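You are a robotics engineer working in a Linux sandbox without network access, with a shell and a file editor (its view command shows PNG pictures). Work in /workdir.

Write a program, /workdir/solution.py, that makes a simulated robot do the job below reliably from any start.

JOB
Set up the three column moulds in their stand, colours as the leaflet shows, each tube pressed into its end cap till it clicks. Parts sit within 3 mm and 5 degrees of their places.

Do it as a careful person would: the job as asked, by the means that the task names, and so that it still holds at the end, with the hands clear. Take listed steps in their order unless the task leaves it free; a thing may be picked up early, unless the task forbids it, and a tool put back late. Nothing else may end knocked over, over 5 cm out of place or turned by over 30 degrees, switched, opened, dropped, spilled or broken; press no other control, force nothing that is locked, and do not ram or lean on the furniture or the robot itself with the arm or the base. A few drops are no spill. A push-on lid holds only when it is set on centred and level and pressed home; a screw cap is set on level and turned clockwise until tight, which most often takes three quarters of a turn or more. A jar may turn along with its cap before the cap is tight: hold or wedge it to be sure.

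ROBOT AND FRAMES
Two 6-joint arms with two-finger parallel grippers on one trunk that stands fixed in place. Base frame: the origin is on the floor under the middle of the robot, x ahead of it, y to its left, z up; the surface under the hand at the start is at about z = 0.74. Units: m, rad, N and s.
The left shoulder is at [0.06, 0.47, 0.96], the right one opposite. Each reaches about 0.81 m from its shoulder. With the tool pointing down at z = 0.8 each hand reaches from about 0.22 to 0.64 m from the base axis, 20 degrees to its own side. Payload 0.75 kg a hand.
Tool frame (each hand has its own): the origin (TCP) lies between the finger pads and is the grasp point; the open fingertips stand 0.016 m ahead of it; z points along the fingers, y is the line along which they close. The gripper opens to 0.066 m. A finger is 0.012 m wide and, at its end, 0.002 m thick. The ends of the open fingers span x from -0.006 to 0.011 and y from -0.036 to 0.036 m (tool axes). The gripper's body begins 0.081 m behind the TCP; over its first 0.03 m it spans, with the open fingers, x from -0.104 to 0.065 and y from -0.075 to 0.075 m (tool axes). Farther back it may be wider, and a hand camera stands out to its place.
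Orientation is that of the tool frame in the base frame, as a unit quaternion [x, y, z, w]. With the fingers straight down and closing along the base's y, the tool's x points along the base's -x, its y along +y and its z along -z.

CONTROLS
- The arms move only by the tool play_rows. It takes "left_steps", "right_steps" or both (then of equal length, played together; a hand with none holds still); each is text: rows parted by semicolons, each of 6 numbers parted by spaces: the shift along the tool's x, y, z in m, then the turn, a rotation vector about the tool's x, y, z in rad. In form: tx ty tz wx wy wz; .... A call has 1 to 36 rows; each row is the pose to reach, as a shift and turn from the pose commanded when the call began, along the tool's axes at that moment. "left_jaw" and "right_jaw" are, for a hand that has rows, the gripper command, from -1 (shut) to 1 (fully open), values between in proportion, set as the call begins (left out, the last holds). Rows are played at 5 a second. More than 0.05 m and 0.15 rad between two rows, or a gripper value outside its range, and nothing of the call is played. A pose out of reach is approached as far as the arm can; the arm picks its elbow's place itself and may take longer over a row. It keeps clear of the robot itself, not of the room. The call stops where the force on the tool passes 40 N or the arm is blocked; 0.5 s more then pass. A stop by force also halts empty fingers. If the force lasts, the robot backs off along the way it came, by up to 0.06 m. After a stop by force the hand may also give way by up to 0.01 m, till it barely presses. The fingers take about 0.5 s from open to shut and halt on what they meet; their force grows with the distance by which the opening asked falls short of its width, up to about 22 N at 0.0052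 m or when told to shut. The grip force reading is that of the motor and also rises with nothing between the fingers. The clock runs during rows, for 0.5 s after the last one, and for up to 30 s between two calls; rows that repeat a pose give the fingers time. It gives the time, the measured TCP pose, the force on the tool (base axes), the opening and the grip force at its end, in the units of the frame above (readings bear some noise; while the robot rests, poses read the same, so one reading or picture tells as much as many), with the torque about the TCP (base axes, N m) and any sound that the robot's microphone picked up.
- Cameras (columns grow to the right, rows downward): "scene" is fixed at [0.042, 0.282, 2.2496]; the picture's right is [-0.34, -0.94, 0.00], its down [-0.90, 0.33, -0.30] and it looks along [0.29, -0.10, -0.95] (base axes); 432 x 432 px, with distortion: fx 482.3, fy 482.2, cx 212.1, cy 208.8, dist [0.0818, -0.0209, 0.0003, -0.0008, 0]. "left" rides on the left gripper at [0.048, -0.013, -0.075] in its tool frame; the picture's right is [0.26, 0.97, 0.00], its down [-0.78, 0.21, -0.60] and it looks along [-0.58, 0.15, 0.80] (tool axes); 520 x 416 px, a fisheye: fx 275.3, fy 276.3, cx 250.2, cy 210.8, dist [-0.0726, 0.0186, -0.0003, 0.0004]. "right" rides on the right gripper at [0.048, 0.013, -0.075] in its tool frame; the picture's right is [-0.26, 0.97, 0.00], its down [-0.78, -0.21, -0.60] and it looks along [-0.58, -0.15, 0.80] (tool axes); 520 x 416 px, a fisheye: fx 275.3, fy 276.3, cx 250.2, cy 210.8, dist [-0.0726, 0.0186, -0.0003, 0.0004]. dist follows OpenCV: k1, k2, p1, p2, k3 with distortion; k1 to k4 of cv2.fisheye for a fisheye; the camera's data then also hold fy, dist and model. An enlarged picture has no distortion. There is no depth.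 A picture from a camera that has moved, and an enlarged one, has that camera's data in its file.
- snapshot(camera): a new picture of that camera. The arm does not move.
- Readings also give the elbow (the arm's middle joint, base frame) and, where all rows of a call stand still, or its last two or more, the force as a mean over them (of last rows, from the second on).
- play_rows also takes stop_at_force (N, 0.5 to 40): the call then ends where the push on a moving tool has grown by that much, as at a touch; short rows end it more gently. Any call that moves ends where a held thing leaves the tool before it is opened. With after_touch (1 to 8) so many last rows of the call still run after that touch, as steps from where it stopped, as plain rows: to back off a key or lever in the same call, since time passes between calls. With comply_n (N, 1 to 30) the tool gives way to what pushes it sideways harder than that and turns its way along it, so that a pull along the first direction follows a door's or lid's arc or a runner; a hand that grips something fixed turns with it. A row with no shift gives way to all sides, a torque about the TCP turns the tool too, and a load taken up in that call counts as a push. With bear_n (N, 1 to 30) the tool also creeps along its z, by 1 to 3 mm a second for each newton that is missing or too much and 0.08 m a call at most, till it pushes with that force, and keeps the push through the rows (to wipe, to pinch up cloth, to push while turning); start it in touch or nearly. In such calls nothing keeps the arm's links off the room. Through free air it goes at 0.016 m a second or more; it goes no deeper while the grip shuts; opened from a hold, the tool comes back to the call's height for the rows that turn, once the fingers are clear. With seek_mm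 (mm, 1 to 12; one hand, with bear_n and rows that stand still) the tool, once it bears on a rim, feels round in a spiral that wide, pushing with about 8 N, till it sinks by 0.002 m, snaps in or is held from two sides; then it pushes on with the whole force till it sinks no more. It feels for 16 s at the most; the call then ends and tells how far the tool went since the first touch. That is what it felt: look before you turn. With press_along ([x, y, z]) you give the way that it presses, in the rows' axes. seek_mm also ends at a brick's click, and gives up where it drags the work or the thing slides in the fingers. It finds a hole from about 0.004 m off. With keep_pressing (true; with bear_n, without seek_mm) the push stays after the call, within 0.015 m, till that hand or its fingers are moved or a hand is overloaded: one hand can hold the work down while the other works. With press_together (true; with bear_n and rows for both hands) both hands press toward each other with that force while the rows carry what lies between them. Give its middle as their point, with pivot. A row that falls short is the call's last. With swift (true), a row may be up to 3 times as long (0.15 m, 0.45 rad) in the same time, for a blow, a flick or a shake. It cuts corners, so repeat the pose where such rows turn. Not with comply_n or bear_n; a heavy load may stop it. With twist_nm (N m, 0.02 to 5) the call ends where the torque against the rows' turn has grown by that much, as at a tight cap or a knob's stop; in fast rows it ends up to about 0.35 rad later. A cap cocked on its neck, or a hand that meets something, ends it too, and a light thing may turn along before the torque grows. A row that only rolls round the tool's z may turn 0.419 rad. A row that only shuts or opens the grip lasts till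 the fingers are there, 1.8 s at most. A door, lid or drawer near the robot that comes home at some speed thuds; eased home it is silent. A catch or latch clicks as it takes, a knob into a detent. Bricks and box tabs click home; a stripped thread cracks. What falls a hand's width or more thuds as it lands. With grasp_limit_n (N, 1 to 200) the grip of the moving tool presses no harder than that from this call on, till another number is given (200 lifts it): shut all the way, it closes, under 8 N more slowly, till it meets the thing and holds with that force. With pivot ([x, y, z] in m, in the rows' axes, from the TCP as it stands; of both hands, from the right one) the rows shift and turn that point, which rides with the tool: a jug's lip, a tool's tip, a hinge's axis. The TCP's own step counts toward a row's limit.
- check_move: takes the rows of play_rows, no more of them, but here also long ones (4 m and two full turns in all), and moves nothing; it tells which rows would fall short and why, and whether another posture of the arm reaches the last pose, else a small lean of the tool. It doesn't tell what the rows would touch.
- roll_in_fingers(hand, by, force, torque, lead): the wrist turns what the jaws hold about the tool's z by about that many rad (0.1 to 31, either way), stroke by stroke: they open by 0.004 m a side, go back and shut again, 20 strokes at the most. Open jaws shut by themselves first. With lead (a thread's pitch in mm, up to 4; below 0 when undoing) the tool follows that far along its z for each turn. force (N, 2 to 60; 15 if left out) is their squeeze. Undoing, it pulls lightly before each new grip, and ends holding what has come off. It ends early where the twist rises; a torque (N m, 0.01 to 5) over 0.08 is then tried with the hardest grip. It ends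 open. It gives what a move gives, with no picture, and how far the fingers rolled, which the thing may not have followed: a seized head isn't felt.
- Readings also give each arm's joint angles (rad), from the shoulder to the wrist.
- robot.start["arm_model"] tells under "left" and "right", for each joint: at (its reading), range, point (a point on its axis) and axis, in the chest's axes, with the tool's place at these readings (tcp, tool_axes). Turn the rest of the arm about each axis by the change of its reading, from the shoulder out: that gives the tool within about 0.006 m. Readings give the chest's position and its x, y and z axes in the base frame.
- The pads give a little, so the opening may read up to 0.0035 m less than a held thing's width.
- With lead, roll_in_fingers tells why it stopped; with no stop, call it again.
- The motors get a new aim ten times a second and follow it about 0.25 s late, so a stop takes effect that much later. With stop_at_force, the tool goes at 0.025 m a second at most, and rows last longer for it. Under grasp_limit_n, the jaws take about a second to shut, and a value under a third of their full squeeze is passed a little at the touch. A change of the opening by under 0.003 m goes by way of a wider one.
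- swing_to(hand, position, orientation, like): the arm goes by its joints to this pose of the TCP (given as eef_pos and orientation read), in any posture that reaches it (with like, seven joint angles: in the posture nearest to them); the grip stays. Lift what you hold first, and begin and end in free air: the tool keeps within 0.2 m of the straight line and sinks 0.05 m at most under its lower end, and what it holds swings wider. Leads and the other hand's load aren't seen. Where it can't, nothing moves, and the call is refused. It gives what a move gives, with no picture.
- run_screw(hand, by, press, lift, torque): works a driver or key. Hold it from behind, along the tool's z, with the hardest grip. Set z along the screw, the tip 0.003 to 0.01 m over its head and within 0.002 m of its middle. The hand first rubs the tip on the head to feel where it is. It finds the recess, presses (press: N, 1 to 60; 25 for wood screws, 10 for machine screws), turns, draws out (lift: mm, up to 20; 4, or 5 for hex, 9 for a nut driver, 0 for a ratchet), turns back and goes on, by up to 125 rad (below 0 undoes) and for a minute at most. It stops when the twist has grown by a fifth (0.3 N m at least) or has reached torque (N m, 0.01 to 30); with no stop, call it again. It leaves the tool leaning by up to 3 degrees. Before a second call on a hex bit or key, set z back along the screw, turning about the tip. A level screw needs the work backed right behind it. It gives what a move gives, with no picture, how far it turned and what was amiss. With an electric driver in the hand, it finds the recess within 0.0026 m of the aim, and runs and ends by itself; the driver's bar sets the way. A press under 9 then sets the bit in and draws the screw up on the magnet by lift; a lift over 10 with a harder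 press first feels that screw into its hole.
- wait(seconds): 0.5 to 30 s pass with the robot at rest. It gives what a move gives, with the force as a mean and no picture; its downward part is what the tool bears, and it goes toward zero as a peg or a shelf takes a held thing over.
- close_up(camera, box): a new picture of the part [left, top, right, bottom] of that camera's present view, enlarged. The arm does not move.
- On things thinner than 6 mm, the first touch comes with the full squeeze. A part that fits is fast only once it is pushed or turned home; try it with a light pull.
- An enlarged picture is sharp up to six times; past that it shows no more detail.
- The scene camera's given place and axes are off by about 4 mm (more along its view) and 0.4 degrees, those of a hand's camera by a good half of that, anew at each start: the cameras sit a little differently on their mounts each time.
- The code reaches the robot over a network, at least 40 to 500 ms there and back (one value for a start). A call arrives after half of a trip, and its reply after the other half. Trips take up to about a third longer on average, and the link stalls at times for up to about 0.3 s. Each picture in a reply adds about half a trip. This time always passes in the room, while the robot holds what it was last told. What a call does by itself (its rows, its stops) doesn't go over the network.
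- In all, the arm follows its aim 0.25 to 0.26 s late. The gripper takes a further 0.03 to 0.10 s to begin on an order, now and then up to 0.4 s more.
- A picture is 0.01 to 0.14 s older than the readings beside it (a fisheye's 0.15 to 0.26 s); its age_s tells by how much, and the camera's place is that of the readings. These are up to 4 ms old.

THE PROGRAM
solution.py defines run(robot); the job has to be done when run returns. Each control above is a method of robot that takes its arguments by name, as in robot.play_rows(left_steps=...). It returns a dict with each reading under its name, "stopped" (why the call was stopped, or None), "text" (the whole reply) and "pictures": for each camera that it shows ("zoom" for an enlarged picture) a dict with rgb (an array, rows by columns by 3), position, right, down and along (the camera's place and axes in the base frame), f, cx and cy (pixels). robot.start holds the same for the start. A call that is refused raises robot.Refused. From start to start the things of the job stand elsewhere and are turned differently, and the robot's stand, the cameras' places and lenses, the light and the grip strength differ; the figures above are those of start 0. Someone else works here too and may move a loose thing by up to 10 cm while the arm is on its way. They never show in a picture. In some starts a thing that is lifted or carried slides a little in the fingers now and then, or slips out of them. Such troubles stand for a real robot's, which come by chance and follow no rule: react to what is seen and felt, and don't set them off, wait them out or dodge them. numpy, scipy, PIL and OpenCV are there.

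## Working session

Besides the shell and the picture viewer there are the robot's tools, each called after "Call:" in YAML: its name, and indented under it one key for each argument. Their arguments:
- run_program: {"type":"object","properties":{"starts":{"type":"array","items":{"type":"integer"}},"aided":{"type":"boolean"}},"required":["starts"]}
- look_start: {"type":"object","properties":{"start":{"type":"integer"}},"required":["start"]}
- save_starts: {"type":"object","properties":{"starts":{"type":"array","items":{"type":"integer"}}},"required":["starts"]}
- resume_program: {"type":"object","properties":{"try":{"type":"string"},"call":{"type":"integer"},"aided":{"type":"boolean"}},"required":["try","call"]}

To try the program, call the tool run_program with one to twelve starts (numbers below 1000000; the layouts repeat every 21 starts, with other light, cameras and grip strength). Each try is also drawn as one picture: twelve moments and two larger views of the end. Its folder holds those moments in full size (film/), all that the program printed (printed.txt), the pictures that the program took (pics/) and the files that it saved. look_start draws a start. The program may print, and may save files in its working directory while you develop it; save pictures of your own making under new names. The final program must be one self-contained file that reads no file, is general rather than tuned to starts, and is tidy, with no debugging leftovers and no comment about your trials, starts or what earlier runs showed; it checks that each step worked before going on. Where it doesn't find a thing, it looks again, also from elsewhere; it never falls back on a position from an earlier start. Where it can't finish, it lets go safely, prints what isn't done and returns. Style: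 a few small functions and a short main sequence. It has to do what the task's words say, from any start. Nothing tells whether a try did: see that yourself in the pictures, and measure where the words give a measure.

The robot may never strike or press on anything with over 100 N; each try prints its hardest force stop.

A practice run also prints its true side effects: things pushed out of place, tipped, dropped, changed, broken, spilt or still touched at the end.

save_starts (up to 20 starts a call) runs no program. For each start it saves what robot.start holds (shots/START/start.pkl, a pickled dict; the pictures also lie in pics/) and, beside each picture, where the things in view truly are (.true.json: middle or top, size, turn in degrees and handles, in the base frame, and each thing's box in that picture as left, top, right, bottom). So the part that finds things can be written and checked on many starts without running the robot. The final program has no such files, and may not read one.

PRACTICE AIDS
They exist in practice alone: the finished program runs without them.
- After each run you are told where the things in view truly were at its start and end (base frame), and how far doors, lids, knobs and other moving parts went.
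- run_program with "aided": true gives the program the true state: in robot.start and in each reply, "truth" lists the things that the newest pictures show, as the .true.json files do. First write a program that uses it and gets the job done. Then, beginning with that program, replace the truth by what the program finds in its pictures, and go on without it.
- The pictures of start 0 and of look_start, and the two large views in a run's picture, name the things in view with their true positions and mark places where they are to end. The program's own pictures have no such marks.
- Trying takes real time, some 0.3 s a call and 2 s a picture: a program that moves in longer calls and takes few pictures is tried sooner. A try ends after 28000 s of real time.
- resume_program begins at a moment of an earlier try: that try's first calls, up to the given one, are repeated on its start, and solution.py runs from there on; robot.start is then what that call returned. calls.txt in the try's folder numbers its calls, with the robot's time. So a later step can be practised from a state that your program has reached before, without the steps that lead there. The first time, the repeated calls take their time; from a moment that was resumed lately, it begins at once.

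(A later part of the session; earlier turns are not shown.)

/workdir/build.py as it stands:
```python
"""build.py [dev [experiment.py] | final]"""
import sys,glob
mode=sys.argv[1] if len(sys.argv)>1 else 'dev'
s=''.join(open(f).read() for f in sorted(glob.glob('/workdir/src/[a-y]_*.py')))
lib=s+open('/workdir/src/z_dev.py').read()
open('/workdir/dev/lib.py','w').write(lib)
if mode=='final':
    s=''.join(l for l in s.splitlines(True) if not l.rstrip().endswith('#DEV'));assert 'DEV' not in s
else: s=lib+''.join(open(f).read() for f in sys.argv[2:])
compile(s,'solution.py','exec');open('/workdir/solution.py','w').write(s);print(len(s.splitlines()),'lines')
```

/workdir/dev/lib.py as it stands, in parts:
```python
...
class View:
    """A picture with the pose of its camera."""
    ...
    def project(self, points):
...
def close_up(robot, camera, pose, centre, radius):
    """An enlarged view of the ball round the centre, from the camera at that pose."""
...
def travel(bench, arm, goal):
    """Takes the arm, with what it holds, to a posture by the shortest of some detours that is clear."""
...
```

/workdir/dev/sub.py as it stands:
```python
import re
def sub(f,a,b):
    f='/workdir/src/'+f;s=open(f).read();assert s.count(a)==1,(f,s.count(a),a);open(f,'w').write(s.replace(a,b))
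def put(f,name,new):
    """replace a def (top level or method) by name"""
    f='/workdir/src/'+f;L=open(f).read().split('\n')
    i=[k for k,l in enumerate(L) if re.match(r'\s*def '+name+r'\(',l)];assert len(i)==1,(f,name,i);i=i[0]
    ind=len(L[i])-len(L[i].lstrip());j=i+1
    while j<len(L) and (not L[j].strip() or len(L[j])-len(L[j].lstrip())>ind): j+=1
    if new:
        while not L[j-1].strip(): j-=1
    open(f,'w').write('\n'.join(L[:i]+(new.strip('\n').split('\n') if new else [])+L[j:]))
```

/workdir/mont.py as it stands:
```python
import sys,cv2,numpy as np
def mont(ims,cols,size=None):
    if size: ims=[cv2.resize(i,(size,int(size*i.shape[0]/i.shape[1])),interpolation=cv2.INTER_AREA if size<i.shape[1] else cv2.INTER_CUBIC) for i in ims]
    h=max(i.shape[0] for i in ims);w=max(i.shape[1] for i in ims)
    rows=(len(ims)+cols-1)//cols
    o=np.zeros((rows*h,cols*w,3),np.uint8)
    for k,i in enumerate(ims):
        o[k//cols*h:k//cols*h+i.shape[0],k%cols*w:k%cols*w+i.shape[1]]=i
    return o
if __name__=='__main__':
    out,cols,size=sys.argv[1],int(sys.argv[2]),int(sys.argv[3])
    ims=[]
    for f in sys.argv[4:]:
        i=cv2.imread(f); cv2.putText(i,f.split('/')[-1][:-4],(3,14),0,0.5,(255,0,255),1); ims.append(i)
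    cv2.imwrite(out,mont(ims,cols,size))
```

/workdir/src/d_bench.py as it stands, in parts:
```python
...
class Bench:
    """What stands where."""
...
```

```bash
cd /workdir; for d in runs/01[1-4]*; do echo $d; grep -v FOUND $d/trace.txt | cut -c1-200 | grep -v travel; done
```

```text
runs/011_start0
#10 z8 12s/18 inspect wooden stand fit[(551.6 122.0 748.0 t0.1) s0.91 n548] col 1.00
#13 z11 12s/24 inspect white leaflet fit[(749.4 210.0 880.6 t58.9) s1.00 n286] col 0.88
#15 z13 12s/28 inspect wooden yoke fit[(398.5 122.0 761.2 t9.0) s0.77 n317] col 1.00
#16 z14 12s/30 inspect orange cap fit[(377.8 531.8 749.4 t1.0) s0.90 n168] col 0.99
#17 z15 12s/31 inspect orange cap fit[(396.7 422.9 749.5 t1.1) s0.91 n170] col 0.99
#18 z16 12s/32 inspect orange cap fit[(396.7 336.8 749.4 t0.8) s0.90 n168] col 0.93
#19 z17 12s/34 inspect white tube fit[(529.8 621.6 740.1 t0.3) s0.97 n270] col 0.64
#20 z18 12s/35 inspect white tube fit[(545.0 456.2 749.1 t0.3) s0.97 n266] col 0.62
#21 z19 12s/36 inspect white tube fit[(542.0 337.0 749.1 t0.2) s0.98 n267] col 0.73
#22 z20 12s/38 inspect purple guide fit[(471.7 -374.8 740.1 t0.3) s0.70 n134] col 1.00
#23 z21 12s/41 inspect teal guide fit[(311.1 27.7 745.0 t13.8) s0.90 n292] col 1.00
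#24 z22 12s/43 inspect yellow guide fit[(607.9 -198.2 749.2 t0.5) s0.69 n135] col 0.85
#25 z23 12s/45 inspect purple rod fit[(461.8 -182.3 749.0 t0.0) s0.84 n183] col 1.00
#26 z24 12s/46 inspect teal rod fit[(585.9 -72.2 749.0 t0.1) s0.81 n168] col 1.00
#27 z25 12s/48 inspect yellow rod fit[(380.0 -177.3 749.0 t0.2) s0.83 n178] col 0.94
#28 z26 12s/49 leaflet {'purple': [0.42, -0.12, -0.25], 'teal': [-0.28, 0.35, -0.26], 'yellow': [-0.04, 0.63, 0.39]}
#28 z26 12s/49 the leaflet's colours can't be read
#28 z26 12s/49 STATE
#28 z26 12s/49 END {'play_rows': 9, 'close_up': 28}
runs/011_start13
#10 z8 13s/17 inspect wooden stand fit[(549.6 124.3 744.4 t0.4) s0.91 n546] col 1.00
#13 z11 13s/22 inspect white leaflet fit[(775.9 116.5 879.1 t58.8) s1.00 n286] col 1.00
#15 z13 13s/25 inspect wooden yoke fit[(396.8 124.8 761.7 t9.8) s0.85 n400] col 1.00
#16 z14 13s/27 inspect orange cap fit[(394.1 463.9 749.4 t0.8) s0.95 n184] col 0.99
#17 z15 13s/28 inspect orange cap fit[(426.2 570.8 744.8 t10.2) s0.87 n157] col 0.99
#18 z16 13s/29 inspect orange cap fit[(369.7 334.8 749.3 t0.7) s0.96 n186] col 0.90
#19 z17 13s/31 inspect white tube fit[(541.1 339.5 749.1 t0.2) s0.96 n257] col 0.71
#20 z18 13s/32 inspect white tube fit[(589.5 539.7 749.1 t0.3) s0.96 n264] col 0.67
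#21 z19 13s/33 inspect white tube fit[(541.3 425.7 749.1 t0.3) s0.97 n265] col 0.65
#22 z20 13s/34 inspect purple guide fit[(307.3 -103.9 746.4 t18.1) s0.74 n199] col 1.00
#23 z21 13s/36 inspect teal guide fit[(464.1 -219.7 749.1 t0.4) s0.76 n158] col 0.99
#24 z22 13s/39 inspect yellow guide fit[(612.2 -162.1 749.1 t0.4) s0.72 n146] col 0.91
#25 z23 13s/40 inspect purple rod fit[(308.1 -104.3 740.7 t3.4) s0.29 n-10] col 0.79
#26 z24 13s/42 inspect purple rod fit[(288.9 -58.4 885.9 t173.1) s0.23 n-40] col 0.91
#27 z25 13s/43 inspect purple rod fit[(314.9 -76.2 769.0 t96.2) s0.16 n-66] col 0.42
#28 z26 13s/45 inspect purple rod fit[(417.7 -87.9 770.3 t97.1) s0.20 n-54] col 0.50
#29 z27 13s/46 inspect purple rod fit[(403.8 -95.9 785.7 t96.6) s0.16 n-60] col 0.51
#30 z28 13s/48 inspect purple rod fit[(398.9 -86.4 895.0 t179.7) s0.38 n16] col 0.50
#31 z29 13s/49 inspect purple rod fit[(297.9 -122.9 767.6 t95.8) s0.17 n-54] col 0.36
#32 z30 13s/50 inspect teal rod fit[(464.8 -219.2 750.5 t5.8) s0.16 n-28] col 0.44
#33 z31 13s/53 inspect teal rod fit[(426.8 -161.7 895.0 t179.6) s0.17 n-59] col 0.62
#34 z32 13s/54 inspect teal rod fit[(460.7 -213.5 770.3 t102.8) s0.17 n-45] col 0.56
#35 z33 13s/55 inspect teal rod fit[(466.1 -187.9 785.1 t103.6) s0.18 n-50] col 0.25
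#36 z34 13s/56 inspect teal rod fit[(459.1 -240.3 778.7 t102.1) s0.12 n-62] col 0.40
#37 z35 13s/58 inspect teal rod fit[(269.8 -241.2 761.0 t89.8) s0.28 n-18] col 0.00
#38 z36 13s/59 inspect teal rod fit[(483.6 -197.3 770.2 t94.7) s0.17 n-52] col 0.39
#39 z37 13s/60 inspect teal rod fit[(453.9 -226.8 770.3 t95.8) s0.18 n-47] col 0.50
#40 z38 13s/62 inspect yellow rod fit[(607.6 -88.1 749.0 t0.1) s0.87 n192] col 1.00
#49 z45 41s/70 inspect purple rod fit[(308.0 -104.3 741.2 t3.9) s0.25 n-18] col 0.80
#50 z46 41s/72 inspect purple rod fit[(291.4 -60.8 885.4 t172.6) s0.27 n-24] col 0.94
#51 z47 41s/73 inspect purple rod fit[(318.1 -79.1 768.6 t96.4) s0.18 n-59] col 0.43
#52 z48 41s/74 inspect purple rod fit[(418.5 -90.5 770.3 t97.2) s0.19 n-59] col 0.48
#53 z49 41s/75 inspect purple rod fit[(403.1 -94.3 790.1 t99.3) s0.20 n-45] col 0.50
#54 z50 41s/76 inspect purple rod fit[(398.7 -86.1 895.0 t179.9) s0.37 n14] col 0.50
#55 z51 41s/77 inspect purple rod fit[(304.4 -66.6 783.3 t102.8) s0.26 n-32] col 0.33
#56 z52 41s/78 inspect purple rod fit[(276.4 -104.2 761.5 t94.3) s0.16 n-52] col 0.36
#57 z53 41s/79 inspect teal rod fit[(465.5 -219.2 750.6 t6.4) s0.15 n-31] col 0.45
#58 z54 41s/81 inspect teal rod fit[(426.5 -161.7 895.0 t179.3) s0.18 n-58] col 0.61
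#59 z55 41s/82 inspect teal rod fit[(461.9 -213.7 770.3 t101.9) s0.21 n-35] col 0.57
#60 z56 41s/84 inspect teal rod fit[(579.6 -154.1 770.3 t99.4) s0.13 n-63] col 0.08
#61 z57 41s/85 inspect teal rod fit[(488.5 -197.1 770.3 t96.4) s0.18 n-56] col 0.26
#62 z58 41s/86 inspect teal rod fit[(268.3 -231.8 761.1 t93.6) s0.31 n-9] col 0.00
#63 z59 41s/88 inspect teal rod fit[(462.9 -185.5 781.3 t101.0) s0.25 n-34] col 0.17
#64 z60 41s/89 inspect teal rod fit[(454.9 -226.6 770.3 t95.9) s0.14 n-62] col 0.55
#73 z67 60s/98 inspect purple rod fit[(323.6 -86.1 749.8 t19.7) s0.07 n-93] col 0.62
#74 z68 60s/100 inspect purple rod fit[(311.5 -67.6 777.3 t97.0) s0.16 n-77] col 0.26
#75 z69 60s/101 inspect purple rod fit[(287.4 -60.8 885.9 t172.5) s0.25 n-30] col 0.92
#76 z70 60s/102 inspect purple rod fit[(417.5 -95.8 770.3 t97.7) s0.13 n-80] col 0.60
#77 z71 60s/103 inspect purple rod fit[(407.9 -101.0 770.7 t96.9) s0.15 n-64] col 0.51
#78 z72 60s/104 inspect purple rod fit[(398.7 -86.2 895.0 t179.9) s0.38 n17] col 0.50
#79 z73 60s/106 inspect purple rod fit[(296.7 -131.0 768.9 t97.2) s0.10 n-72] col 0.15
#80 z74 60s/107 inspect purple rod fit[(304.2 -67.0 779.8 t101.8) s0.21 n-46] col 0.21
#81 z75 60s/108 inspect teal rod fit[(465.9 -219.9 750.6 t6.3) s0.08 n-40] col 0.40
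#82 z76 60s/110 inspect teal rod fit[(426.3 -161.9 895.0 t179.1) s0.23 n-37] col 0.63
#83 z77 60s/111 inspect teal rod fit[(460.7 -214.3 771.0 t103.8) s0.18 n-44] col 0.58
#84 z78 60s/112 inspect teal rod fit[(465.4 -185.8 786.3 t100.3) s0.12 n-74] col 0.23
#85 z79 60s/114 inspect teal rod fit[(483.0 -196.2 770.2 t95.2) s0.18 n-58] col 0.39
#86 z80 60s/115 inspect teal rod fit[(458.4 -235.9 787.0 t98.1) s0.10 n-82] col 0.44
#87 z81 60s/116 inspect teal rod fit[(269.4 -231.5 761.1 t91.9) s0.25 n-29] col 0.00
#88 z82 60s/117 inspect teal rod fit[(453.9 -225.5 770.3 t98.1) s0.19 n-43] col 0.52
#89 z83 60s/118 leaflet {'purple': [0.46, -0.14, -0.24], 'teal': [-0.26, 0.41, -0.24], 'yellow': [-0.02, 0.69, 0.42]}
#89 z83 60s/118 the leaflet's colours can't be read
#89 z83 60s/118 STATE
#89 z83 60s/118 END {'play_rows': 17, 'close_up': 65}
runs/011_start15
#10 z8 14s/21 inspect wooden stand fit[(452.3 68.6 748.8 t0.2) s0.94 n562] col 1.00
#13 z11 14s/28 inspect white leaflet fit[(658.0 73.5 883.8 t59.4) s1.00 n286] col 0.91
#15 z13 14s/32 inspect wooden yoke fit[(296.1 66.2 759.1 t0.1) s0.90 n384] col 0.85
#16 z14 14s/34 inspect orange cap fit[(295.9 280.7 749.2 t0.4) s0.91 n166] col 0.96
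#17 z15 14s/36 inspect orange cap fit[(295.8 366.8 749.2 t0.4) s0.89 n160] col 0.97
#18 z16 14s/37 inspect orange cap fit[(363.1 557.5 740.3 t0.5) s0.91 n163] col 0.99
#19 z17 14s/39 inspect white tube fit[(440.7 281.3 749.2 t0.3) s0.92 n259] col 0.59
#20 z18 14s/40 inspect white tube fit[(440.8 367.4 749.3 t0.4) s0.93 n238] col 0.62
#21 z19 14s/41 inspect white tube fit[(255.5 -60.5 749.5 t1.4) s0.22 n-48] col 0.54
#22 z20 14s/43 inspect white tube fit[(255.2 -1.1 750.4 t5.9) s0.21 n-54] col 0.40
#23 z21 14s/44 inspect white tube fit[(579.6 426.2 744.8 t16.2) s0.15 n-80] col 0.42
#24 z22 14s/45 inspect white tube fit[(875.1 691.2 740.6 t2.3) s0.20 n-58] col 0.13
#25 z23 14s/46 inspect white tube fit[(514.7 391.5 749.5 t2.9) s0.20 n-51] col 0.47
#26 z24 14s/55 inspect white tube fit[(542.8 464.8 764.9 t88.2) s0.72 n144] col 0.62
#27 z25 14s/57 inspect purple guide fit[(500.8 -227.0 749.0 t0.1) s0.73 n140] col 1.00
#28 z26 14s/59 inspect teal guide fit[(530.0 -342.2 747.9 t21.7) s0.70 n122] col 1.00
#29 z27 14s/62 inspect yellow guide fit[(404.8 -457.1 740.0 t0.0) s0.71 n136] col 0.89
#30 z28 14s/63 inspect purple rod fit[(510.4 -219.4 749.6 t1.9) s0.14 n-33] col 0.32
#31 z29 14s/66 inspect purple rod fit[(430.8 -278.8 894.9 t171.8) s0.20 n-49] col 0.76
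#32 z30 14s/67 inspect purple rod fit[(497.0 -229.9 770.3 t99.9) s0.22 n-32] col 0.55
#33 z31 14s/68 inspect purple rod fit[(330.8 -286.2 770.2 t95.5) s0.28 n-18] col 0.55
#34 z32 14s/70 inspect purple rod fit[(504.5 -232.6 770.2 t95.1) s0.16 n-51] col 0.55
#35 z33 14s/71 inspect purple rod fit[(313.5 -305.5 895.0 t176.7) s0.31 n-8] col 0.37
#36 z34 14s/72 inspect purple rod fit[(506.9 -220.5 770.3 t95.7) s0.16 n-50] col 0.60
#37 z35 14s/73 inspect purple rod fit[(285.3 -331.5 780.9 t107.0) s0.35 n6] col 0.65
#38 z36 14s/75 inspect teal rod fit[(542.7 -357.8 745.5 t26.8) s0.19 n-36] col 0.17
#39 z37 14s/78 inspect teal rod fit[(317.4 -209.4 770.3 t96.6) s0.29 n-18] col 0.55
#40 z38 14s/79 inspect teal rod fit[(534.8 -345.7 767.4 t98.5) s0.17 n-48] col 0.55
#41 z39 14s/80 inspect teal rod fit[(470.7 -381.8 885.2 t168.3) s0.17 n-59] col 0.69
#42 z40 14s/81 inspect teal rod fit[(330.6 -197.6 770.2 t94.9) s0.29 n-14] col 0.55
#43 z41 14s/83 inspect teal rod fit[(280.1 -254.5 778.5 t99.5) s0.37 n15] col 0.61
#44 z42 14s/84 inspect teal rod fit[(544.4 -340.7 766.3 t95.9) s0.18 n-41] col 0.58
#45 z43 14s/85 inspect teal rod fit[(294.9 -239.0 895.0 t179.2) s0.38 n16] col 0.50
#46 z44 14s/87 inspect yellow rod fit[(402.1 -458.0 742.2 t4.6) s0.14 n-38] col 0.40
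#47 z45 14s/89 inspect yellow rod fit[(341.8 -495.3 886.0 t176.2) s0.23 n-36] col 0.70
#48 z46 14s/90 inspect yellow rod fit[(381.6 -445.9 765.7 t94.9) s0.16 n-68] col 0.19
#49 z47 14s/92 inspect yellow rod fit[(425.4 -480.2 761.3 t96.5) s0.24 n-38] col 0.14
#50 z48 14s/93 inspect yellow rod fit[(431.6 -365.2 775.0 t102.5) s0.26 n-22] col 0.00
#51 z49 14s/95 inspect yellow rod fit[(408.5 -443.4 761.3 t95.1) s0.24 n-28] col 0.54
#52 z50 14s/96 inspect yellow rod fit[(368.8 -465.9 765.6 t104.6) s0.17 n-62] col 0.27
#53 z51 14s/97 inspect yellow rod fit[(370.8 -455.1 886.0 t178.1) s0.07 n-97] col 0.10
#62 z58 76s/106 inspect purple rod fit[(297.5 -320.3 749.1 t0.5) s0.86 n186] col 1.00
#63 z59 76s/107 inspect teal rod fit[(542.8 -358.0 745.8 t27.9) s0.17 n-40] col 0.16
#64 z60 76s/109 inspect teal rod fit[(534.7 -345.8 767.6 t98.6) s0.16 n-50] col 0.55
#65 z61 76s/110 inspect teal rod fit[(462.7 -385.7 885.8 t172.9) s0.14 n-72] col 0.71
#66 z62 76s/111 inspect teal rod fit[(547.5 -344.5 761.3 t93.0) s0.23 n-26] col 0.53
#67 z63 76s/113 inspect teal rod fit[(532.4 -336.4 766.4 t91.8) s0.07 n-73] col 0.53
#68 z64 76s/114 inspect teal rod fit[(539.5 -315.4 770.2 t100.7) s0.12 n-65] col 0.33
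#69 z65 76s/115 inspect teal rod fit[(467.5 -217.3 770.2 t94.0) s0.12 n-80] col 0.05
#70 z66 76s/117 inspect teal rod fit[(475.4 -368.8 779.0 t108.9) s0.53 n78] col 0.00
#71 z67 76s/118 inspect yellow rod fit[(404.2 -487.6 741.9 t11.4) s0.12 n-68] col 0.27
#72 z68 76s/120 inspect yellow rod fit[(345.2 -497.5 885.8 t173.6) s0.18 n-58] col 0.73
#73 z69 76s/121 inspect yellow rod fit[(396.4 -465.0 774.0 t110.8) s0.19 n-46] col 0.40
#74 z70 76s/123 inspect yellow rod fit[(410.1 -424.7 761.1 t91.8) s0.09 n-72] col 0.25
#75 z71 76s/124 inspect yellow rod fit[(424.5 -480.2 766.4 t98.9) s0.24 n-36] col 0.14
#76 z72 76s/125 inspect yellow rod fit[(391.2 -458.6 781.8 t103.7) s0.16 n-63] col 0.38
#77 z73 76s/126 inspect yellow rod fit[(383.0 -445.0 766.1 t95.1) s0.12 n-70] col 0.18
#78 z74 76s/127 inspect yellow rod fit[(408.9 -444.1 761.2 t95.2) s0.17 n-48] col 0.56
#87 z81 106s/135 inspect teal rod fit[(544.4 -331.9 748.3 t4.5) s0.07 n-48] col 0.31
#88 z82 106s/138 inspect teal rod fit[(317.0 -218.1 770.3 t96.7) s0.32 n-4] col 0.56
#89 z83 106s/139 inspect teal rod fit[(327.6 -200.7 770.3 t96.2) s0.29 n-16] col 0.55
#90 z84 106s/140 inspect teal rod fit[(534.9 -345.7 767.3 t98.5) s0.18 n-45] col 0.55
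#91 z85 106s/142 inspect teal rod fit[(316.0 -213.2 770.2 t96.3) s0.33 n-2] col 0.56
#92 z86 106s/143 inspect teal rod fit[(471.2 -391.7 886.0 t176.9) s0.16 n-64] col 0.67
#93 z87 106s/144 inspect teal rod fit[(286.5 -248.0 770.2 t95.3) s0.39 n20] col 0.77
#94 z88 106s/145 inspect teal rod fit[(547.8 -341.4 761.3 t95.9) s0.25 n-19] col 0.46
#95 z89 106s/146 leaflet {'purple': [0.42, -0.18, -0.28], 'teal': [-0.23, 0.41, -0.21], 'yellow': [0.04, 0.73, 0.47]}
#95 z89 106s/146 the leaflet's colours can't be read
#95 z89 106s/146 STATE
#95 z89 106s/147 END {'play_rows': 17, 'close_up': 87}
runs/011_start3
#10 z8 13s/18 inspect wooden stand fit[(551.5 17.0 748.7 t0.1) s0.92 n548] col 1.00
#13 z11 13s/23 inspect white leaflet fit[(776.4 27.7 877.2 t59.0) s0.99 n274] col 0.99
#15 z13 13s/26 inspect wooden yoke fit[(396.7 16.6 759.5 t0.4) s0.89 n390] col 1.00
#16 z14 13s/28 inspect orange cap fit[(403.7 447.5 747.6 t15.7) s0.79 n133] col 0.99
#17 z15 13s/29 inspect orange cap fit[(395.6 228.7 752.2 t7.3) s0.79 n136] col 0.83
#18 z16 13s/29 inspect orange cap fit[(397.5 315.6 752.9 t8.0) s0.96 n174] col 0.90
#19 z17 13s/31 inspect white tube fit[(540.2 317.5 749.2 t0.4) s0.97 n254] col 0.77
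#20 z18 13s/32 inspect white tube fit[(540.9 231.6 749.2 t0.5) s0.97 n259] col 0.74
#21 z19 13s/33 inspect white tube fit[(830.4 667.3 740.2 t0.4) s0.34 n0] col 0.23
#22 z20 13s/34 inspect white tube fit[(440.3 500.7 741.8 t5.6) s0.17 n-66] col 0.37
#23 z21 13s/35 inspect white tube fit[(454.1 522.7 742.9 t8.8) s0.15 n-76] col 0.23
#24 z22 13s/41 inspect white tube fit[(465.0 475.3 765.2 t88.6) s0.79 n169] col 0.64
#25 z23 13s/43 inspect purple guide fit[(593.4 -363.8 749.1 t0.3) s0.63 n102] col 1.00
#26 z24 13s/44 inspect teal guide fit[(367.8 -250.3 749.1 t0.3) s0.67 n122] col 1.00
#27 z25 13s/46 inspect yellow guide fit[(310.2 -372.5 751.7 t34.2) s0.56 n106] col 0.99
#28 z26 13s/49 inspect purple rod fit[(551.9 -280.1 894.7 t172.6) s0.13 n-74] col 0.75
#29 z27 13s/50 inspect purple rod fit[(582.8 -249.4 778.7 t106.0) s0.62 n106] col 1.00
#30 z28 13s/51 inspect teal rod fit[(516.7 -394.5 749.1 t0.3) s0.77 n156] col 1.00
#31 z29 13s/52 inspect yellow rod fit[(338.6 -465.1 740.1 t0.2) s0.78 n158] col 1.00
#32 z30 13s/53 leaflet {'purple': [0.44, -0.12, -0.23], 'teal': [-0.31, 0.27, -0.29], 'yellow': [-0.08, 0.52, 0.32]}
#32 z30 13s/53 the leaflet's colours can't be read
#32 z30 13s/53 STATE
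#32 z30 13s/53 END {'play_rows': 10, 'close_up': 27}
```

```bash
cd /workdir
cat > dev/x3.py <<'E'
def experiment(robot):
    bench=Bench(robot)
    for arm in bench.arms: travel(bench,arm,arm.parked)
    r=robot.snapshot(camera='scene');pickle.dump(r,open('parked.pkl','wb'))
    whole=View(robot.start['pictures']['scene'])
    px=whole.project(np.array(list(product(np.arange(.12,.93,.02),np.arange(-.68,.76,.02),(.74,.9)))))
    for t in np.unique((px//72).clip(0,5).astype(int),axis=0):
        robot.close_up(camera='scene',box=np.r_[t*72-2,t*72+74].clip(0,432).tolist())
E
python3 build.py dev dev/x3.py
```

```text
975 lines
```

Call:
run_program:
  starts: [43,44,45,46,47,49,52,55,56,57,60,61]
  aided: true

```text
start 43: the program ran to its end; ended at 29 s after 34 calls; force stops 0; side effects: none; picture: runs/012_start43/film.png
truly, at the start (base frame, m): yoke middle [0.397, 0.07, 0.765], turned -90.0 degrees; end cap middle [0.397, 0.285, 0.761], turned -90.0 degrees; pull-through rod middle [0.657, -0.415, 0.815], turned -50.0 degrees; rod guide middle [0.453, -0.154, 0.759], turned -64.0 degrees; end cap middle [0.397, 0.371, 0.761], turned -90.0 degrees; pull-through rod middle [0.736, -0.204, 0.752], turned 92.0 degrees; rod guide middle [0.421, -0.265, 0.759], turned 54.0 degrees; end cap middle [0.396, 0.519, 0.757], turned -14.0 degrees; pull-through rod middle [0.594, -0.138, 0.824], turned -84.0 degrees; rod guide middle [0.316, -0.17, 0.755], turned -175.0 degrees; mould tube middle [0.542, 0.285, 0.804], turned 90.0 degrees; mould tube middle [0.542, 0.371, 0.804], turned 90.0 degrees; mould tube middle [0.509, 0.562, 0.766], turned 175.0 degrees; column mould board middle [0.482, 0.07, 0.749], turned -90.0 degrees; column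 stand middle [0.552, 0.07, 0.793], turned -90.0 degrees
truly, at the end (base frame, m): yoke middle [0.397, 0.07, 0.765], turned -90.0 degrees; end cap middle [0.397, 0.285, 0.761], turned -90.0 degrees; pull-through rod middle [0.657, -0.415, 0.815], turned -50.0 degrees; rod guide middle [0.453, -0.154, 0.759], turned -64.0 degrees; end cap middle [0.397, 0.371, 0.761], turned -90.0 degrees; pull-through rod middle [0.736, -0.204, 0.752], turned 92.0 degrees; rod guide middle [0.421, -0.265, 0.759], turned 54.0 degrees; end cap middle [0.396, 0.519, 0.757], turned -14.0 degrees; pull-through rod middle [0.594, -0.138, 0.824], turned -84.0 degrees; rod guide middle [0.316, -0.17, 0.755], turned -175.0 degrees; mould tube middle [0.542, 0.285, 0.804], turned 90.0 degrees; mould tube middle [0.542, 0.371, 0.804], turned 90.0 degrees; mould tube middle [0.509, 0.562, 0.766], turned 175.0 degrees

start 44: the program ran to its end; ended at 23 s after 30 calls; force stops 0; side effects: none; picture: runs/012_start44/film.png
truly, at the start (base frame, m): yoke middle [0.347, 0.12, 0.765], turned -90.0 degrees; end cap middle [0.347, 0.335, 0.761], turned -90.0 degrees; pull-through rod middle [0.555, -0.146, 0.824], turned -37.0 degrees; rod guide middle [0.341, -0.095, 0.759], turned 129.0 degrees; end cap middle [0.347, 0.421, 0.761], turned -90.0 degrees; pull-through rod middle [0.442, -0.269, 0.824], turned 57.0 degrees; rod guide middle [0.31, -0.28, 0.759], turned 64.0 degrees; end cap middle [0.378, 0.562, 0.758], turned 89.0 degrees; pull-through rod middle [0.569, -0.371, 0.815], turned -101.0 degrees; rod guide middle [0.416, -0.368, 0.75], turned 128.0 degrees; mould tube middle [0.492, 0.335, 0.804], turned 90.0 degrees; mould tube middle [0.492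, 0.421, 0.804], turned 90.0 degrees; mould tube middle [0.512, 0.62, 0.766], turned 1.0 degrees; column mould board middle [0.432, 0.12, 0.749], turned -90.0 degrees; column stand middle [0.502, 0.12, 0.793], turned -90.0 degrees; leaflet middle [0.73, 0.086, 0.873], turned -90.0 degrees
truly, at the end (base frame, m): yoke middle [0.347, 0.12, 0.765], turned -90.0 degrees; end cap middle [0.347, 0.335, 0.761], turned -90.0 degrees; pull-through rod middle [0.555, -0.146, 0.824], turned -37.0 degrees; rod guide middle [0.341, -0.095, 0.759], turned 129.0 degrees; end cap middle [0.347, 0.421, 0.761], turned -90.0 degrees; pull-through rod middle [0.442, -0.269, 0.824], turned 57.0 degrees; rod guide middle [0.31, -0.28, 0.759], turned 64.0 degrees; end cap middle [0.378, 0.562, 0.758], turned 89.0 degrees; pull-through rod middle [0.569, -0.371, 0.815], turned -101.0 degrees; rod guide middle [0.416, -0.368, 0.75], turned 128.0 degrees; mould tube middle [0.492, 0.335, 0.804], turned 90.0 degrees; mould tube middle [0.492, 0.421, 0.804], turned 90.0 degrees; mould tube middle [0.512, 0.62, 0.766], turned 1.0 degrees

start 45: the program ran to its end; ended at 24 s after 29 calls; force stops 0; side effects: none; picture: runs/012_start45/film.png
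truly, at the start (base frame, m): yoke middle [0.397, 0.02, 0.765], turned -90.0 degrees; end cap middle [0.397, 0.235, 0.761], turned -90.0 degrees; pull-through rod middle [0.591, -0.265, 0.824], turned -108.0 degrees; rod guide middle [0.592, -0.361, 0.759], turned 11.0 degrees; end cap middle [0.397, 0.321, 0.761], turned -90.0 degrees; pull-through rod middle [0.515, -0.391, 0.824], turned 50.0 degrees; rod guide middle [0.367, -0.247, 0.759], turned -12.0 degrees; end cap middle [0.406, 0.455, 0.759], turned 8.0 degrees; pull-through rod middle [0.336, -0.461, 0.815], turned -108.0 degrees; rod guide middle [0.31, -0.364, 0.754], turned -96.0 degrees; mould tube middle [0.542, 0.235, 0.804], turned 90.0 degrees; mould tube middle [0.542, 0.321, 0.804], turned 90.0 degrees; mould tube middle [0.469, 0.534, 0.766], turned -158.0 degrees; column mould board middle [0.482, 0.02, 0.749], turned -90.0 degrees; column stand middle [0.552, 0.02, 0.793], turned -90.0 degrees; leaflet middle [0.798, 0.028, 0.873], turned -94.0 degrees
truly, at the end (base frame, m): yoke middle [0.397, 0.02, 0.765], turned -90.0 degrees; end cap middle [0.397, 0.235, 0.761], turned -90.0 degrees; pull-through rod middle [0.591, -0.265, 0.824], turned -108.0 degrees; rod guide middle [0.592, -0.361, 0.759], turned 11.0 degrees; end cap middle [0.397, 0.321, 0.761], turned -90.0 degrees; pull-through rod middle [0.515, -0.391, 0.824], turned 50.0 degrees; rod guide middle [0.367, -0.247, 0.759], turned -12.0 degrees; end cap middle [0.406, 0.455, 0.759], turned 8.0 degrees; pull-through rod middle [0.336, -0.461, 0.815], turned -108.0 degrees; rod guide middle [0.31, -0.364, 0.754], turned -96.0 degrees; mould tube middle [0.542, 0.235, 0.804], turned 90.0 degrees; mould tube middle [0.542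, 0.321, 0.804], turned 90.0 degrees; mould tube middle [0.469, 0.534, 0.766], turned -158.0 degrees

start 46: the program ran to its end; ended at 22 s after 32 calls; force stops 0; side effects: none; picture: runs/012_start46/film.png
truly, at the start (base frame, m): yoke middle [0.397, 0.02, 0.765], turned -90.0 degrees; end cap middle [0.397, 0.235, 0.761], turned -90.0 degrees; pull-through rod middle [0.577, -0.378, 0.824], turned -94.0 degrees; rod guide middle [0.494, -0.201, 0.759], turned 147.0 degrees; end cap middle [0.397, 0.321, 0.761], turned -90.0 degrees; pull-through rod middle [0.303, -0.334, 0.815], turned 157.0 degrees; rod guide middle [0.368, -0.469, 0.75], turned -103.0 degrees; end cap middle [0.422, 0.45, 0.76], turned -81.0 degrees; pull-through rod middle [0.497, -0.327, 0.824], turned -13.0 degrees; rod guide middle [0.345, -0.187, 0.759], turned -117.0 degrees; mould tube middle [0.542, 0.235, 0.804], turned 90.0 degrees; mould tube middle [0.542, 0.321, 0.804], turned 90.0 degrees; mould tube middle [0.586, 0.523, 0.766], turned 6.0 degrees; column mould board middle [0.482, 0.02, 0.749], turned -90.0 degrees; column stand middle [0.552, 0.02, 0.793], turned -90.0 degrees
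truly, at the end (base frame, m): yoke middle [0.397, 0.02, 0.765], turned -90.0 degrees; end cap middle [0.397, 0.235, 0.761], turned -90.0 degrees; pull-through rod middle [0.577, -0.378, 0.824], turned -94.0 degrees; rod guide middle [0.494, -0.201, 0.759], turned 147.0 degrees; end cap middle [0.397, 0.321, 0.761], turned -90.0 degrees; pull-through rod middle [0.303, -0.334, 0.815], turned 157.0 degrees; rod guide middle [0.368, -0.469, 0.75], turned -103.0 degrees; end cap middle [0.422, 0.45, 0.76], turned -81.0 degrees; pull-through rod middle [0.497, -0.327, 0.824], turned -13.0 degrees; rod guide middle [0.345, -0.187, 0.759], turned -117.0 degrees; mould tube middle [0.542, 0.235, 0.804], turned 90.0 degrees; mould tube middle [0.542, 0.321, 0.804], turned 90.0 degrees; mould tube middle [0.586, 0.523, 0.766], turned 6.0 degrees

start 47: the program ran to its end; ended at 38 s after 33 calls; force stops 0; side effects: none; picture: runs/012_start47/film.png
truly, at the start (base frame, m): yoke middle [0.397, -0.03, 0.765], turned -90.0 degrees; end cap middle [0.397, 0.185, 0.761], turned -90.0 degrees; pull-through rod middle [0.487, -0.32, 0.824], turned 179.0 degrees; rod guide middle [0.389, -0.336, 0.759], turned -40.0 degrees; end cap middle [0.397, 0.271, 0.761], turned -90.0 degrees; pull-through rod middle [0.586, -0.346, 0.824], turned -77.0 degrees; rod guide middle [0.412, -0.549, 0.75], turned 152.0 degrees; end cap middle [0.528, 0.468, 0.752], turned -23.0 degrees; pull-through rod middle [0.468, -0.444, 0.824], turned 79.0 degrees; rod guide middle [0.397, -0.245, 0.759], turned -90.0 degrees; mould tube middle [0.542, 0.185, 0.804], turned 90.0 degrees; mould tube middle [0.542, 0.271, 0.804], turned 90.0 degrees; mould tube middle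 [0.531, 0.361, 0.804], turned 0.0 degrees; column mould board middle [0.482, -0.03, 0.749], turned -90.0 degrees; column stand middle [0.552, -0.03, 0.793], turned -90.0 degrees
truly, at the end (base frame, m): yoke middle [0.397, -0.03, 0.765], turned -90.0 degrees; end cap middle [0.397, 0.185, 0.761], turned -90.0 degrees; pull-through rod middle [0.487, -0.32, 0.824], turned 179.0 degrees; rod guide middle [0.389, -0.336, 0.759], turned -40.0 degrees; end cap middle [0.397, 0.271, 0.761], turned -90.0 degrees; pull-through rod middle [0.586, -0.346, 0.824], turned -77.0 degrees; rod guide middle [0.412, -0.549, 0.75], turned 152.0 degrees; end cap middle [0.528, 0.468, 0.752], turned -23.0 degrees; pull-through rod middle [0.468, -0.444, 0.824], turned 79.0 degrees; rod guide middle [0.397, -0.245, 0.759], turned -90.0 degrees; mould tube middle [0.542, 0.185, 0.804], turned 90.0 degrees; mould tube middle [0.542, 0.271, 0.804], turned 90.0 degrees; mould tube middle [0.531, 0.361, 0.804], turned 0.0 degrees

start 49: the program ran to its end; ended at 21 s after 30 calls; force stops 0; side effects: none; picture: runs/012_start49/film.png
truly, at the start (base frame, m): yoke middle [0.447, 0.07, 0.765], turned -90.0 degrees; end cap middle [0.447, 0.285, 0.761], turned -90.0 degrees; pull-through rod middle [0.393, -0.343, 0.824], turned 8.0 degrees; rod guide middle [0.458, -0.419, 0.75], turned 74.0 degrees; end cap middle [0.447, 0.371, 0.761], turned -90.0 degrees; pull-through rod middle [0.352, -0.133, 0.815], turned 178.0 degrees; rod guide middle [0.661, -0.438, 0.75], turned -163.0 degrees; end cap middle [0.481, 0.506, 0.759], turned 175.0 degrees; pull-through rod middle [0.626, -0.156, 0.824], turned -138.0 degrees; rod guide middle [0.359,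 0.064, 0.751], turned 90.0 degrees; mould tube middle [0.592, 0.285, 0.804], turned 90.0 degrees; mould tube middle [0.592, 0.371, 0.804], turned 90.0 degrees; mould tube middle [0.666, 0.575, 0.795], turned -154.0 degrees; column mould board middle [0.532, 0.07, 0.749], turned -90.0 degrees; column stand middle [0.602, 0.07, 0.793], turned -90.0 degrees
truly, at the end (base frame, m): yoke middle [0.447, 0.07, 0.765], turned -90.0 degrees; end cap middle [0.447, 0.285, 0.761], turned -90.0 degrees; pull-through rod middle [0.393, -0.343, 0.824], turned 8.0 degrees; rod guide middle [0.458, -0.419, 0.75], turned 74.0 degrees; end cap middle [0.447, 0.371, 0.761], turned -90.0 degrees; pull-through rod middle [0.352, -0.133, 0.815], turned 178.0 degrees; rod guide middle [0.661, -0.438, 0.75], turned -163.0 degrees; end cap middle [0.481, 0.506, 0.759], turned 175.0 degrees; pull-through rod middle [0.626, -0.156, 0.824], turned -138.0 degrees; rod guide middle [0.359, 0.064, 0.751], turned 90.0 degrees; mould tube middle [0.592, 0.285, 0.804], turned 90.0 degrees; mould tube middle [0.592, 0.371, 0.804], turned 90.0 degrees; mould tube middle [0.666, 0.575, 0.795], turned -154.0 degrees

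start 52: the program ran to its end; ended at 15 s after 32 calls; force stops 0; side effects: none; picture: runs/012_start52/film.png
truly, at the start (base frame, m): yoke middle [0.447, 0.07, 0.765], turned -90.0 degrees; end cap middle [0.447, 0.285, 0.761], turned -90.0 degrees; pull-through rod middle [0.556, -0.411, 0.815], turned 51.0 degrees; rod guide middle [0.427, -0.423, 0.75], turned 137.0 degrees; end cap middle [0.447, 0.371, 0.761], turned -90.0 degrees; pull-through rod middle [0.526, -0.137, 0.824], turned -98.0 degrees; rod guide middle [0.372, -0.271, 0.757], turned -104.0 degrees; end cap middle [0.481, 0.498, 0.761], turned 36.0 degrees; pull-through rod middle [0.663, -0.122, 0.824], turned 77.0 degrees; rod guide middle [0.36, 0.019, 0.754], turned 72.0 degrees; mould tube middle [0.585, 0.273, 0.804], turned -83.0 degrees; mould tube middle [0.592, 0.371, 0.804], turned 90.0 degrees; mould tube middle [0.613, 0.458, 0.804], turned -77.0 degrees; column mould board middle [0.532, 0.07, 0.749], turned -90.0 degrees; column stand middle [0.602, 0.07, 0.793], turned -90.0 degrees
truly, at the end (base frame, m): yoke middle [0.447, 0.07, 0.765], turned -90.0 degrees; end cap middle [0.447, 0.285, 0.761], turned -90.0 degrees; pull-through rod middle [0.556, -0.411, 0.815], turned 51.0 degrees; rod guide middle [0.427, -0.423, 0.75], turned 137.0 degrees; end cap middle [0.447, 0.371, 0.761], turned -90.0 degrees; pull-through rod middle [0.526, -0.137, 0.824], turned -98.0 degrees; rod guide middle [0.372, -0.271, 0.757], turned -104.0 degrees; end cap middle [0.481, 0.498, 0.761], turned 36.0 degrees; pull-through rod middle [0.663, -0.122, 0.824], turned 77.0 degrees; rod guide middle [0.36, 0.019, 0.754], turned 72.0 degrees; mould tube middle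 [0.585, 0.273, 0.804], turned -83.0 degrees; mould tube middle [0.592, 0.371, 0.804], turned 90.0 degrees; mould tube middle [0.613, 0.458, 0.804], turned -77.0 degrees

start 55: the program ran to its end; ended at 19 s after 35 calls; force stops 0; side effects: none; picture: runs/012_start55/film.png
truly, at the start (base frame, m): yoke middle [0.397, 0.12, 0.765], turned -90.0 degrees; end cap middle [0.371, 0.33, 0.761], turned 6.0 degrees; pull-through rod middle [0.4, -0.089, 0.824], turned -176.0 degrees; rod guide middle [0.31, -0.104, 0.754], turned -147.0 degrees; end cap middle [0.395, 0.459, 0.761], turned -176.0 degrees; pull-through rod middle [0.602, -0.412, 0.752], turned 175.0 degrees; rod guide middle [0.467, -0.224, 0.759], turned -176.0 degrees; end cap middle [0.427, 0.568, 0.757], turned 95.0 degrees; pull-through rod middle [0.61, -0.092, 0.824], turned -94.0 degrees; rod guide middle [0.615, -0.166, 0.759], turned 93.0 degrees; mould tube middle [0.542, 0.335, 0.804], turned 90.0 degrees; mould tube middle [0.542, 0.421, 0.804], turned 90.0 degrees; mould tube middle [0.59, 0.535, 0.804], turned 101.0 degrees; column mould board middle [0.482, 0.12, 0.749], turned -90.0 degrees; column stand middle [0.552, 0.12, 0.793], turned -90.0 degrees
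truly, at the end (base frame, m): yoke middle [0.397, 0.12, 0.765], turned -90.0 degrees; end cap middle [0.371, 0.33, 0.761], turned 6.0 degrees; pull-through rod middle [0.4, -0.089, 0.824], turned -176.0 degrees; rod guide middle [0.31, -0.104, 0.754], turned -147.0 degrees; end cap middle [0.395, 0.459, 0.761], turned -176.0 degrees; pull-through rod middle [0.602, -0.412, 0.752], turned 175.0 degrees; rod guide middle [0.467, -0.224, 0.759], turned -176.0 degrees; end cap middle [0.427, 0.568, 0.757], turned 95.0 degrees; pull-through rod middle [0.61, -0.092, 0.824], turned -94.0 degrees; rod guide middle [0.615, -0.166, 0.759], turned 93.0 degrees; mould tube middle [0.542, 0.335, 0.804], turned 90.0 degrees; mould tube middle [0.542, 0.421, 0.804], turned 90.0 degrees; mould tube middle [0.59, 0.535, 0.804], turned 101.0 degrees

start 56: the program ran to its end; ended at 26 s after 33 calls; force stops 0; side effects: none; picture: runs/012_start56/film.png
truly, at the start (base frame, m): yoke middle [0.397, 0.07, 0.765], turned -90.0 degrees; end cap middle [0.397, 0.285, 0.761], turned -90.0 degrees; pull-through rod middle [0.623, -0.173, 0.824], turned 77.0 degrees; rod guide middle [0.451, -0.261, 0.759], turned 34.0 degrees; end cap middle [0.42, 0.396, 0.761], turned 160.0 degrees; pull-through rod middle [0.555, -0.209, 0.824], turned 115.0 degrees; rod guide middle [0.404, -0.408, 0.75], turned 32.0 degrees; end cap middle [0.394, 0.482, 0.761], turned -178.0 degrees; pull-through rod middle [0.684, -0.447, 0.752], turned 180.0 degrees; rod guide middle [0.336, -0.159, 0.759], turned -170.0 degrees; mould tube middle [0.542, 0.285, 0.804], turned 90.0 degrees; mould tube middle [0.542, 0.371, 0.804], turned 90.0 degrees; mould tube middle [0.533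, 0.558, 0.795], turned -20.0 degrees; column mould board middle [0.482, 0.07, 0.749], turned -90.0 degrees; column stand middle [0.552, 0.07, 0.793], turned -90.0 degrees; leaflet middle [0.755, 0.121, 0.873], turned -88.0 degrees
truly, at the end (base frame, m): yoke middle [0.397, 0.07, 0.765], turned -90.0 degrees; end cap middle [0.397, 0.285, 0.761], turned -90.0 degrees; pull-through rod middle [0.623, -0.173, 0.824], turned 77.0 degrees; rod guide middle [0.451, -0.261, 0.759], turned 34.0 degrees; end cap middle [0.42, 0.396, 0.761], turned 160.0 degrees; pull-through rod middle [0.555, -0.209, 0.824], turned 115.0 degrees; rod guide middle [0.404, -0.408, 0.75], turned 32.0 degrees; end cap middle [0.394, 0.482, 0.761], turned -178.0 degrees; pull-through rod middle [0.684, -0.447, 0.752], turned 180.0 degrees; rod guide middle [0.336, -0.159, 0.759], turned -170.0 degrees; mould tube middle [0.542, 0.285, 0.804], turned 90.0 degrees; mould tube middle [0.542, 0.371, 0.804], turned 90.0 degrees; mould tube middle [0.533, 0.558, 0.795], turned -20.0 degrees

start 57: the program ran to its end; ended at 16 s after 29 calls; force stops 0; side effects: none; picture: runs/012_start57/film.png
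truly, at the start (base frame, m): yoke middle [0.297, 0.07, 0.765], turned -90.0 degrees; end cap middle [0.297, 0.285, 0.761], turned -90.0 degrees; pull-through rod middle [0.298, -0.317, 0.824], turned -97.0 degrees; rod guide middle [0.502, -0.224, 0.759], turned -14.0 degrees; end cap middle [0.297, 0.371, 0.761], turned -90.0 degrees; pull-through rod middle [0.294, -0.237, 0.824], turned -137.0 degrees; rod guide middle [0.536, -0.34, 0.757], turned -62.0 degrees; end cap middle [0.364, 0.561, 0.752], turned -93.0 degrees; pull-through rod middle [0.198, -0.176, 0.815], turned 90.0 degrees; rod guide middle [0.406, -0.454, 0.75], turned -119.0 degrees; mould tube middle [0.442, 0.285, 0.804], turned 90.0 degrees; mould tube middle [0.442, 0.371, 0.804], turned 90.0 degrees; mould tube middle [0.599, 0.471, 0.766], turned -85.0 degrees; column mould board middle [0.382, 0.07, 0.749], turned -90.0 degrees; column stand middle [0.452, 0.07, 0.793], turned -90.0 degrees; leaflet middle [0.686, 0.084, 0.873], turned -83.0 degrees
truly, at the end (base frame, m): yoke middle [0.297, 0.07, 0.765], turned -90.0 degrees; end cap middle [0.297, 0.285, 0.761], turned -90.0 degrees; pull-through rod middle [0.298, -0.317, 0.824], turned -97.0 degrees; rod guide middle [0.502, -0.224, 0.759], turned -14.0 degrees; end cap middle [0.297, 0.371, 0.761], turned -90.0 degrees; pull-through rod middle [0.294, -0.237, 0.824], turned -137.0 degrees; rod guide middle [0.536, -0.34, 0.757], turned -62.0 degrees; end cap middle [0.364, 0.561, 0.752], turned -93.0 degrees; pull-through rod middle [0.198, -0.176, 0.815], turned 90.0 degrees; rod guide middle [0.406, -0.454, 0.75], turned -119.0 degrees; mould tube middle [0.442, 0.285, 0.804], turned 90.0 degrees; mould tube middle [0.442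, 0.371, 0.804], turned 90.0 degrees; mould tube middle [0.599, 0.471, 0.766], turned -85.0 degrees

start 60: the program ran to its end; ended at 26 s after 33 calls; force stops 0; side effects: none; picture: runs/012_start60/film.png
truly, at the start (base frame, m): yoke middle [0.397, 0.07, 0.765], turned -90.0 degrees; end cap middle [0.397, 0.285, 0.761], turned -90.0 degrees; pull-through rod middle [0.478, -0.305, 0.824], turned 101.0 degrees; rod guide middle [0.324, -0.252, 0.757], turned 151.0 degrees; end cap middle [0.397, 0.371, 0.761], turned -90.0 degrees; pull-through rod middle [0.573, -0.157, 0.824], turned 10.0 degrees; rod guide middle [0.63, -0.301, 0.759], turned -3.0 degrees; end cap middle [0.342, 0.576, 0.752], turned 133.0 degrees; pull-through rod middle [0.458, -0.419, 0.815], turned 32.0 degrees; rod guide middle [0.312, -0.109, 0.755], turned 87.0 degrees; mould tube middle [0.542, 0.285, 0.804], turned 90.0 degrees; mould tube middle [0.542, 0.371, 0.804], turned 90.0 degrees; mould tube middle [0.519, 0.567, 0.795], turned -62.0 degrees; column mould board middle [0.482, 0.07, 0.749], turned -90.0 degrees; column stand middle [0.552, 0.07, 0.793], turned -90.0 degrees
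truly, at the end (base frame, m): yoke middle [0.397, 0.07, 0.765], turned -90.0 degrees; end cap middle [0.397, 0.285, 0.761], turned -90.0 degrees; pull-through rod middle [0.478, -0.305, 0.824], turned 101.0 degrees; rod guide middle [0.324, -0.252, 0.757], turned 151.0 degrees; end cap middle [0.397, 0.371, 0.761], turned -90.0 degrees; pull-through rod middle [0.573, -0.157, 0.824], turned 10.0 degrees; rod guide middle [0.63, -0.301, 0.759], turned -3.0 degrees; end cap middle [0.342, 0.576, 0.752], turned 133.0 degrees; pull-through rod middle [0.458, -0.419, 0.815], turned 32.0 degrees; rod guide middle [0.312, -0.109, 0.755], turned 87.0 degrees; mould tube middle [0.542, 0.285, 0.804], turned 90.0 degrees; mould tube middle [0.542, 0.371, 0.804], turned 90.0 degrees; mould tube middle [0.519, 0.567, 0.795], turned -62.0 degrees

start 61: the program ran to its end; ended at 21 s after 32 calls; force stops 0; side effects: none; picture: runs/012_start61/film.png
truly, at the start (base frame, m): yoke middle [0.447, 0.02, 0.765], turned -90.0 degrees; end cap middle [0.447, 0.235, 0.761], turned -90.0 degrees; pull-through rod middle [0.759, -0.445, 0.815], turned 94.0 degrees; rod guide middle [0.423, -0.245, 0.759], turned -3.0 degrees; end cap middle [0.447, 0.321, 0.761], turned -90.0 degrees; pull-through rod middle [0.651, -0.197, 0.824], turned -21.0 degrees; rod guide middle [0.36, -0.367, 0.754], turned 94.0 degrees; end cap middle [0.447, 0.52, 0.752], turned 103.0 degrees; pull-through rod middle [0.53, -0.399, 0.824], turned -89.0 degrees; rod guide middle [0.545, -0.299, 0.759], turned 67.0 degrees; mould tube middle [0.592, 0.235, 0.804], turned 90.0 degrees; mould tube middle [0.569, 0.395, 0.804], turned 2.0 degrees; mould tube middle [0.6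, 0.482, 0.795], turned 48.0 degrees; column mould board middle [0.532, 0.02, 0.749], turned -90.0 degrees; column stand middle [0.602, 0.02, 0.793], turned -90.0 degrees
truly, at the end (base frame, m): yoke middle [0.447, 0.02, 0.765], turned -90.0 degrees; end cap middle [0.447, 0.235, 0.761], turned -90.0 degrees; pull-through rod middle [0.759, -0.445, 0.815], turned 94.0 degrees; rod guide middle [0.423, -0.245, 0.759], turned -3.0 degrees; end cap middle [0.447, 0.321, 0.761], turned -90.0 degrees; pull-through rod middle [0.651, -0.197, 0.824], turned -21.0 degrees; rod guide middle [0.36, -0.367, 0.754], turned 94.0 degrees; end cap middle [0.447, 0.52, 0.752], turned 103.0 degrees; pull-through rod middle [0.53, -0.399, 0.824], turned -89.0 degrees; rod guide middle [0.545, -0.299, 0.759], turned 67.0 degrees; mould tube middle [0.592, 0.235, 0.804], turned 90.0 degrees; mould tube middle [0.569, 0.395, 0.804], turned 2.0 degrees; mould tube middle [0.6, 0.482, 0.795], turned 48.0 degrees
```

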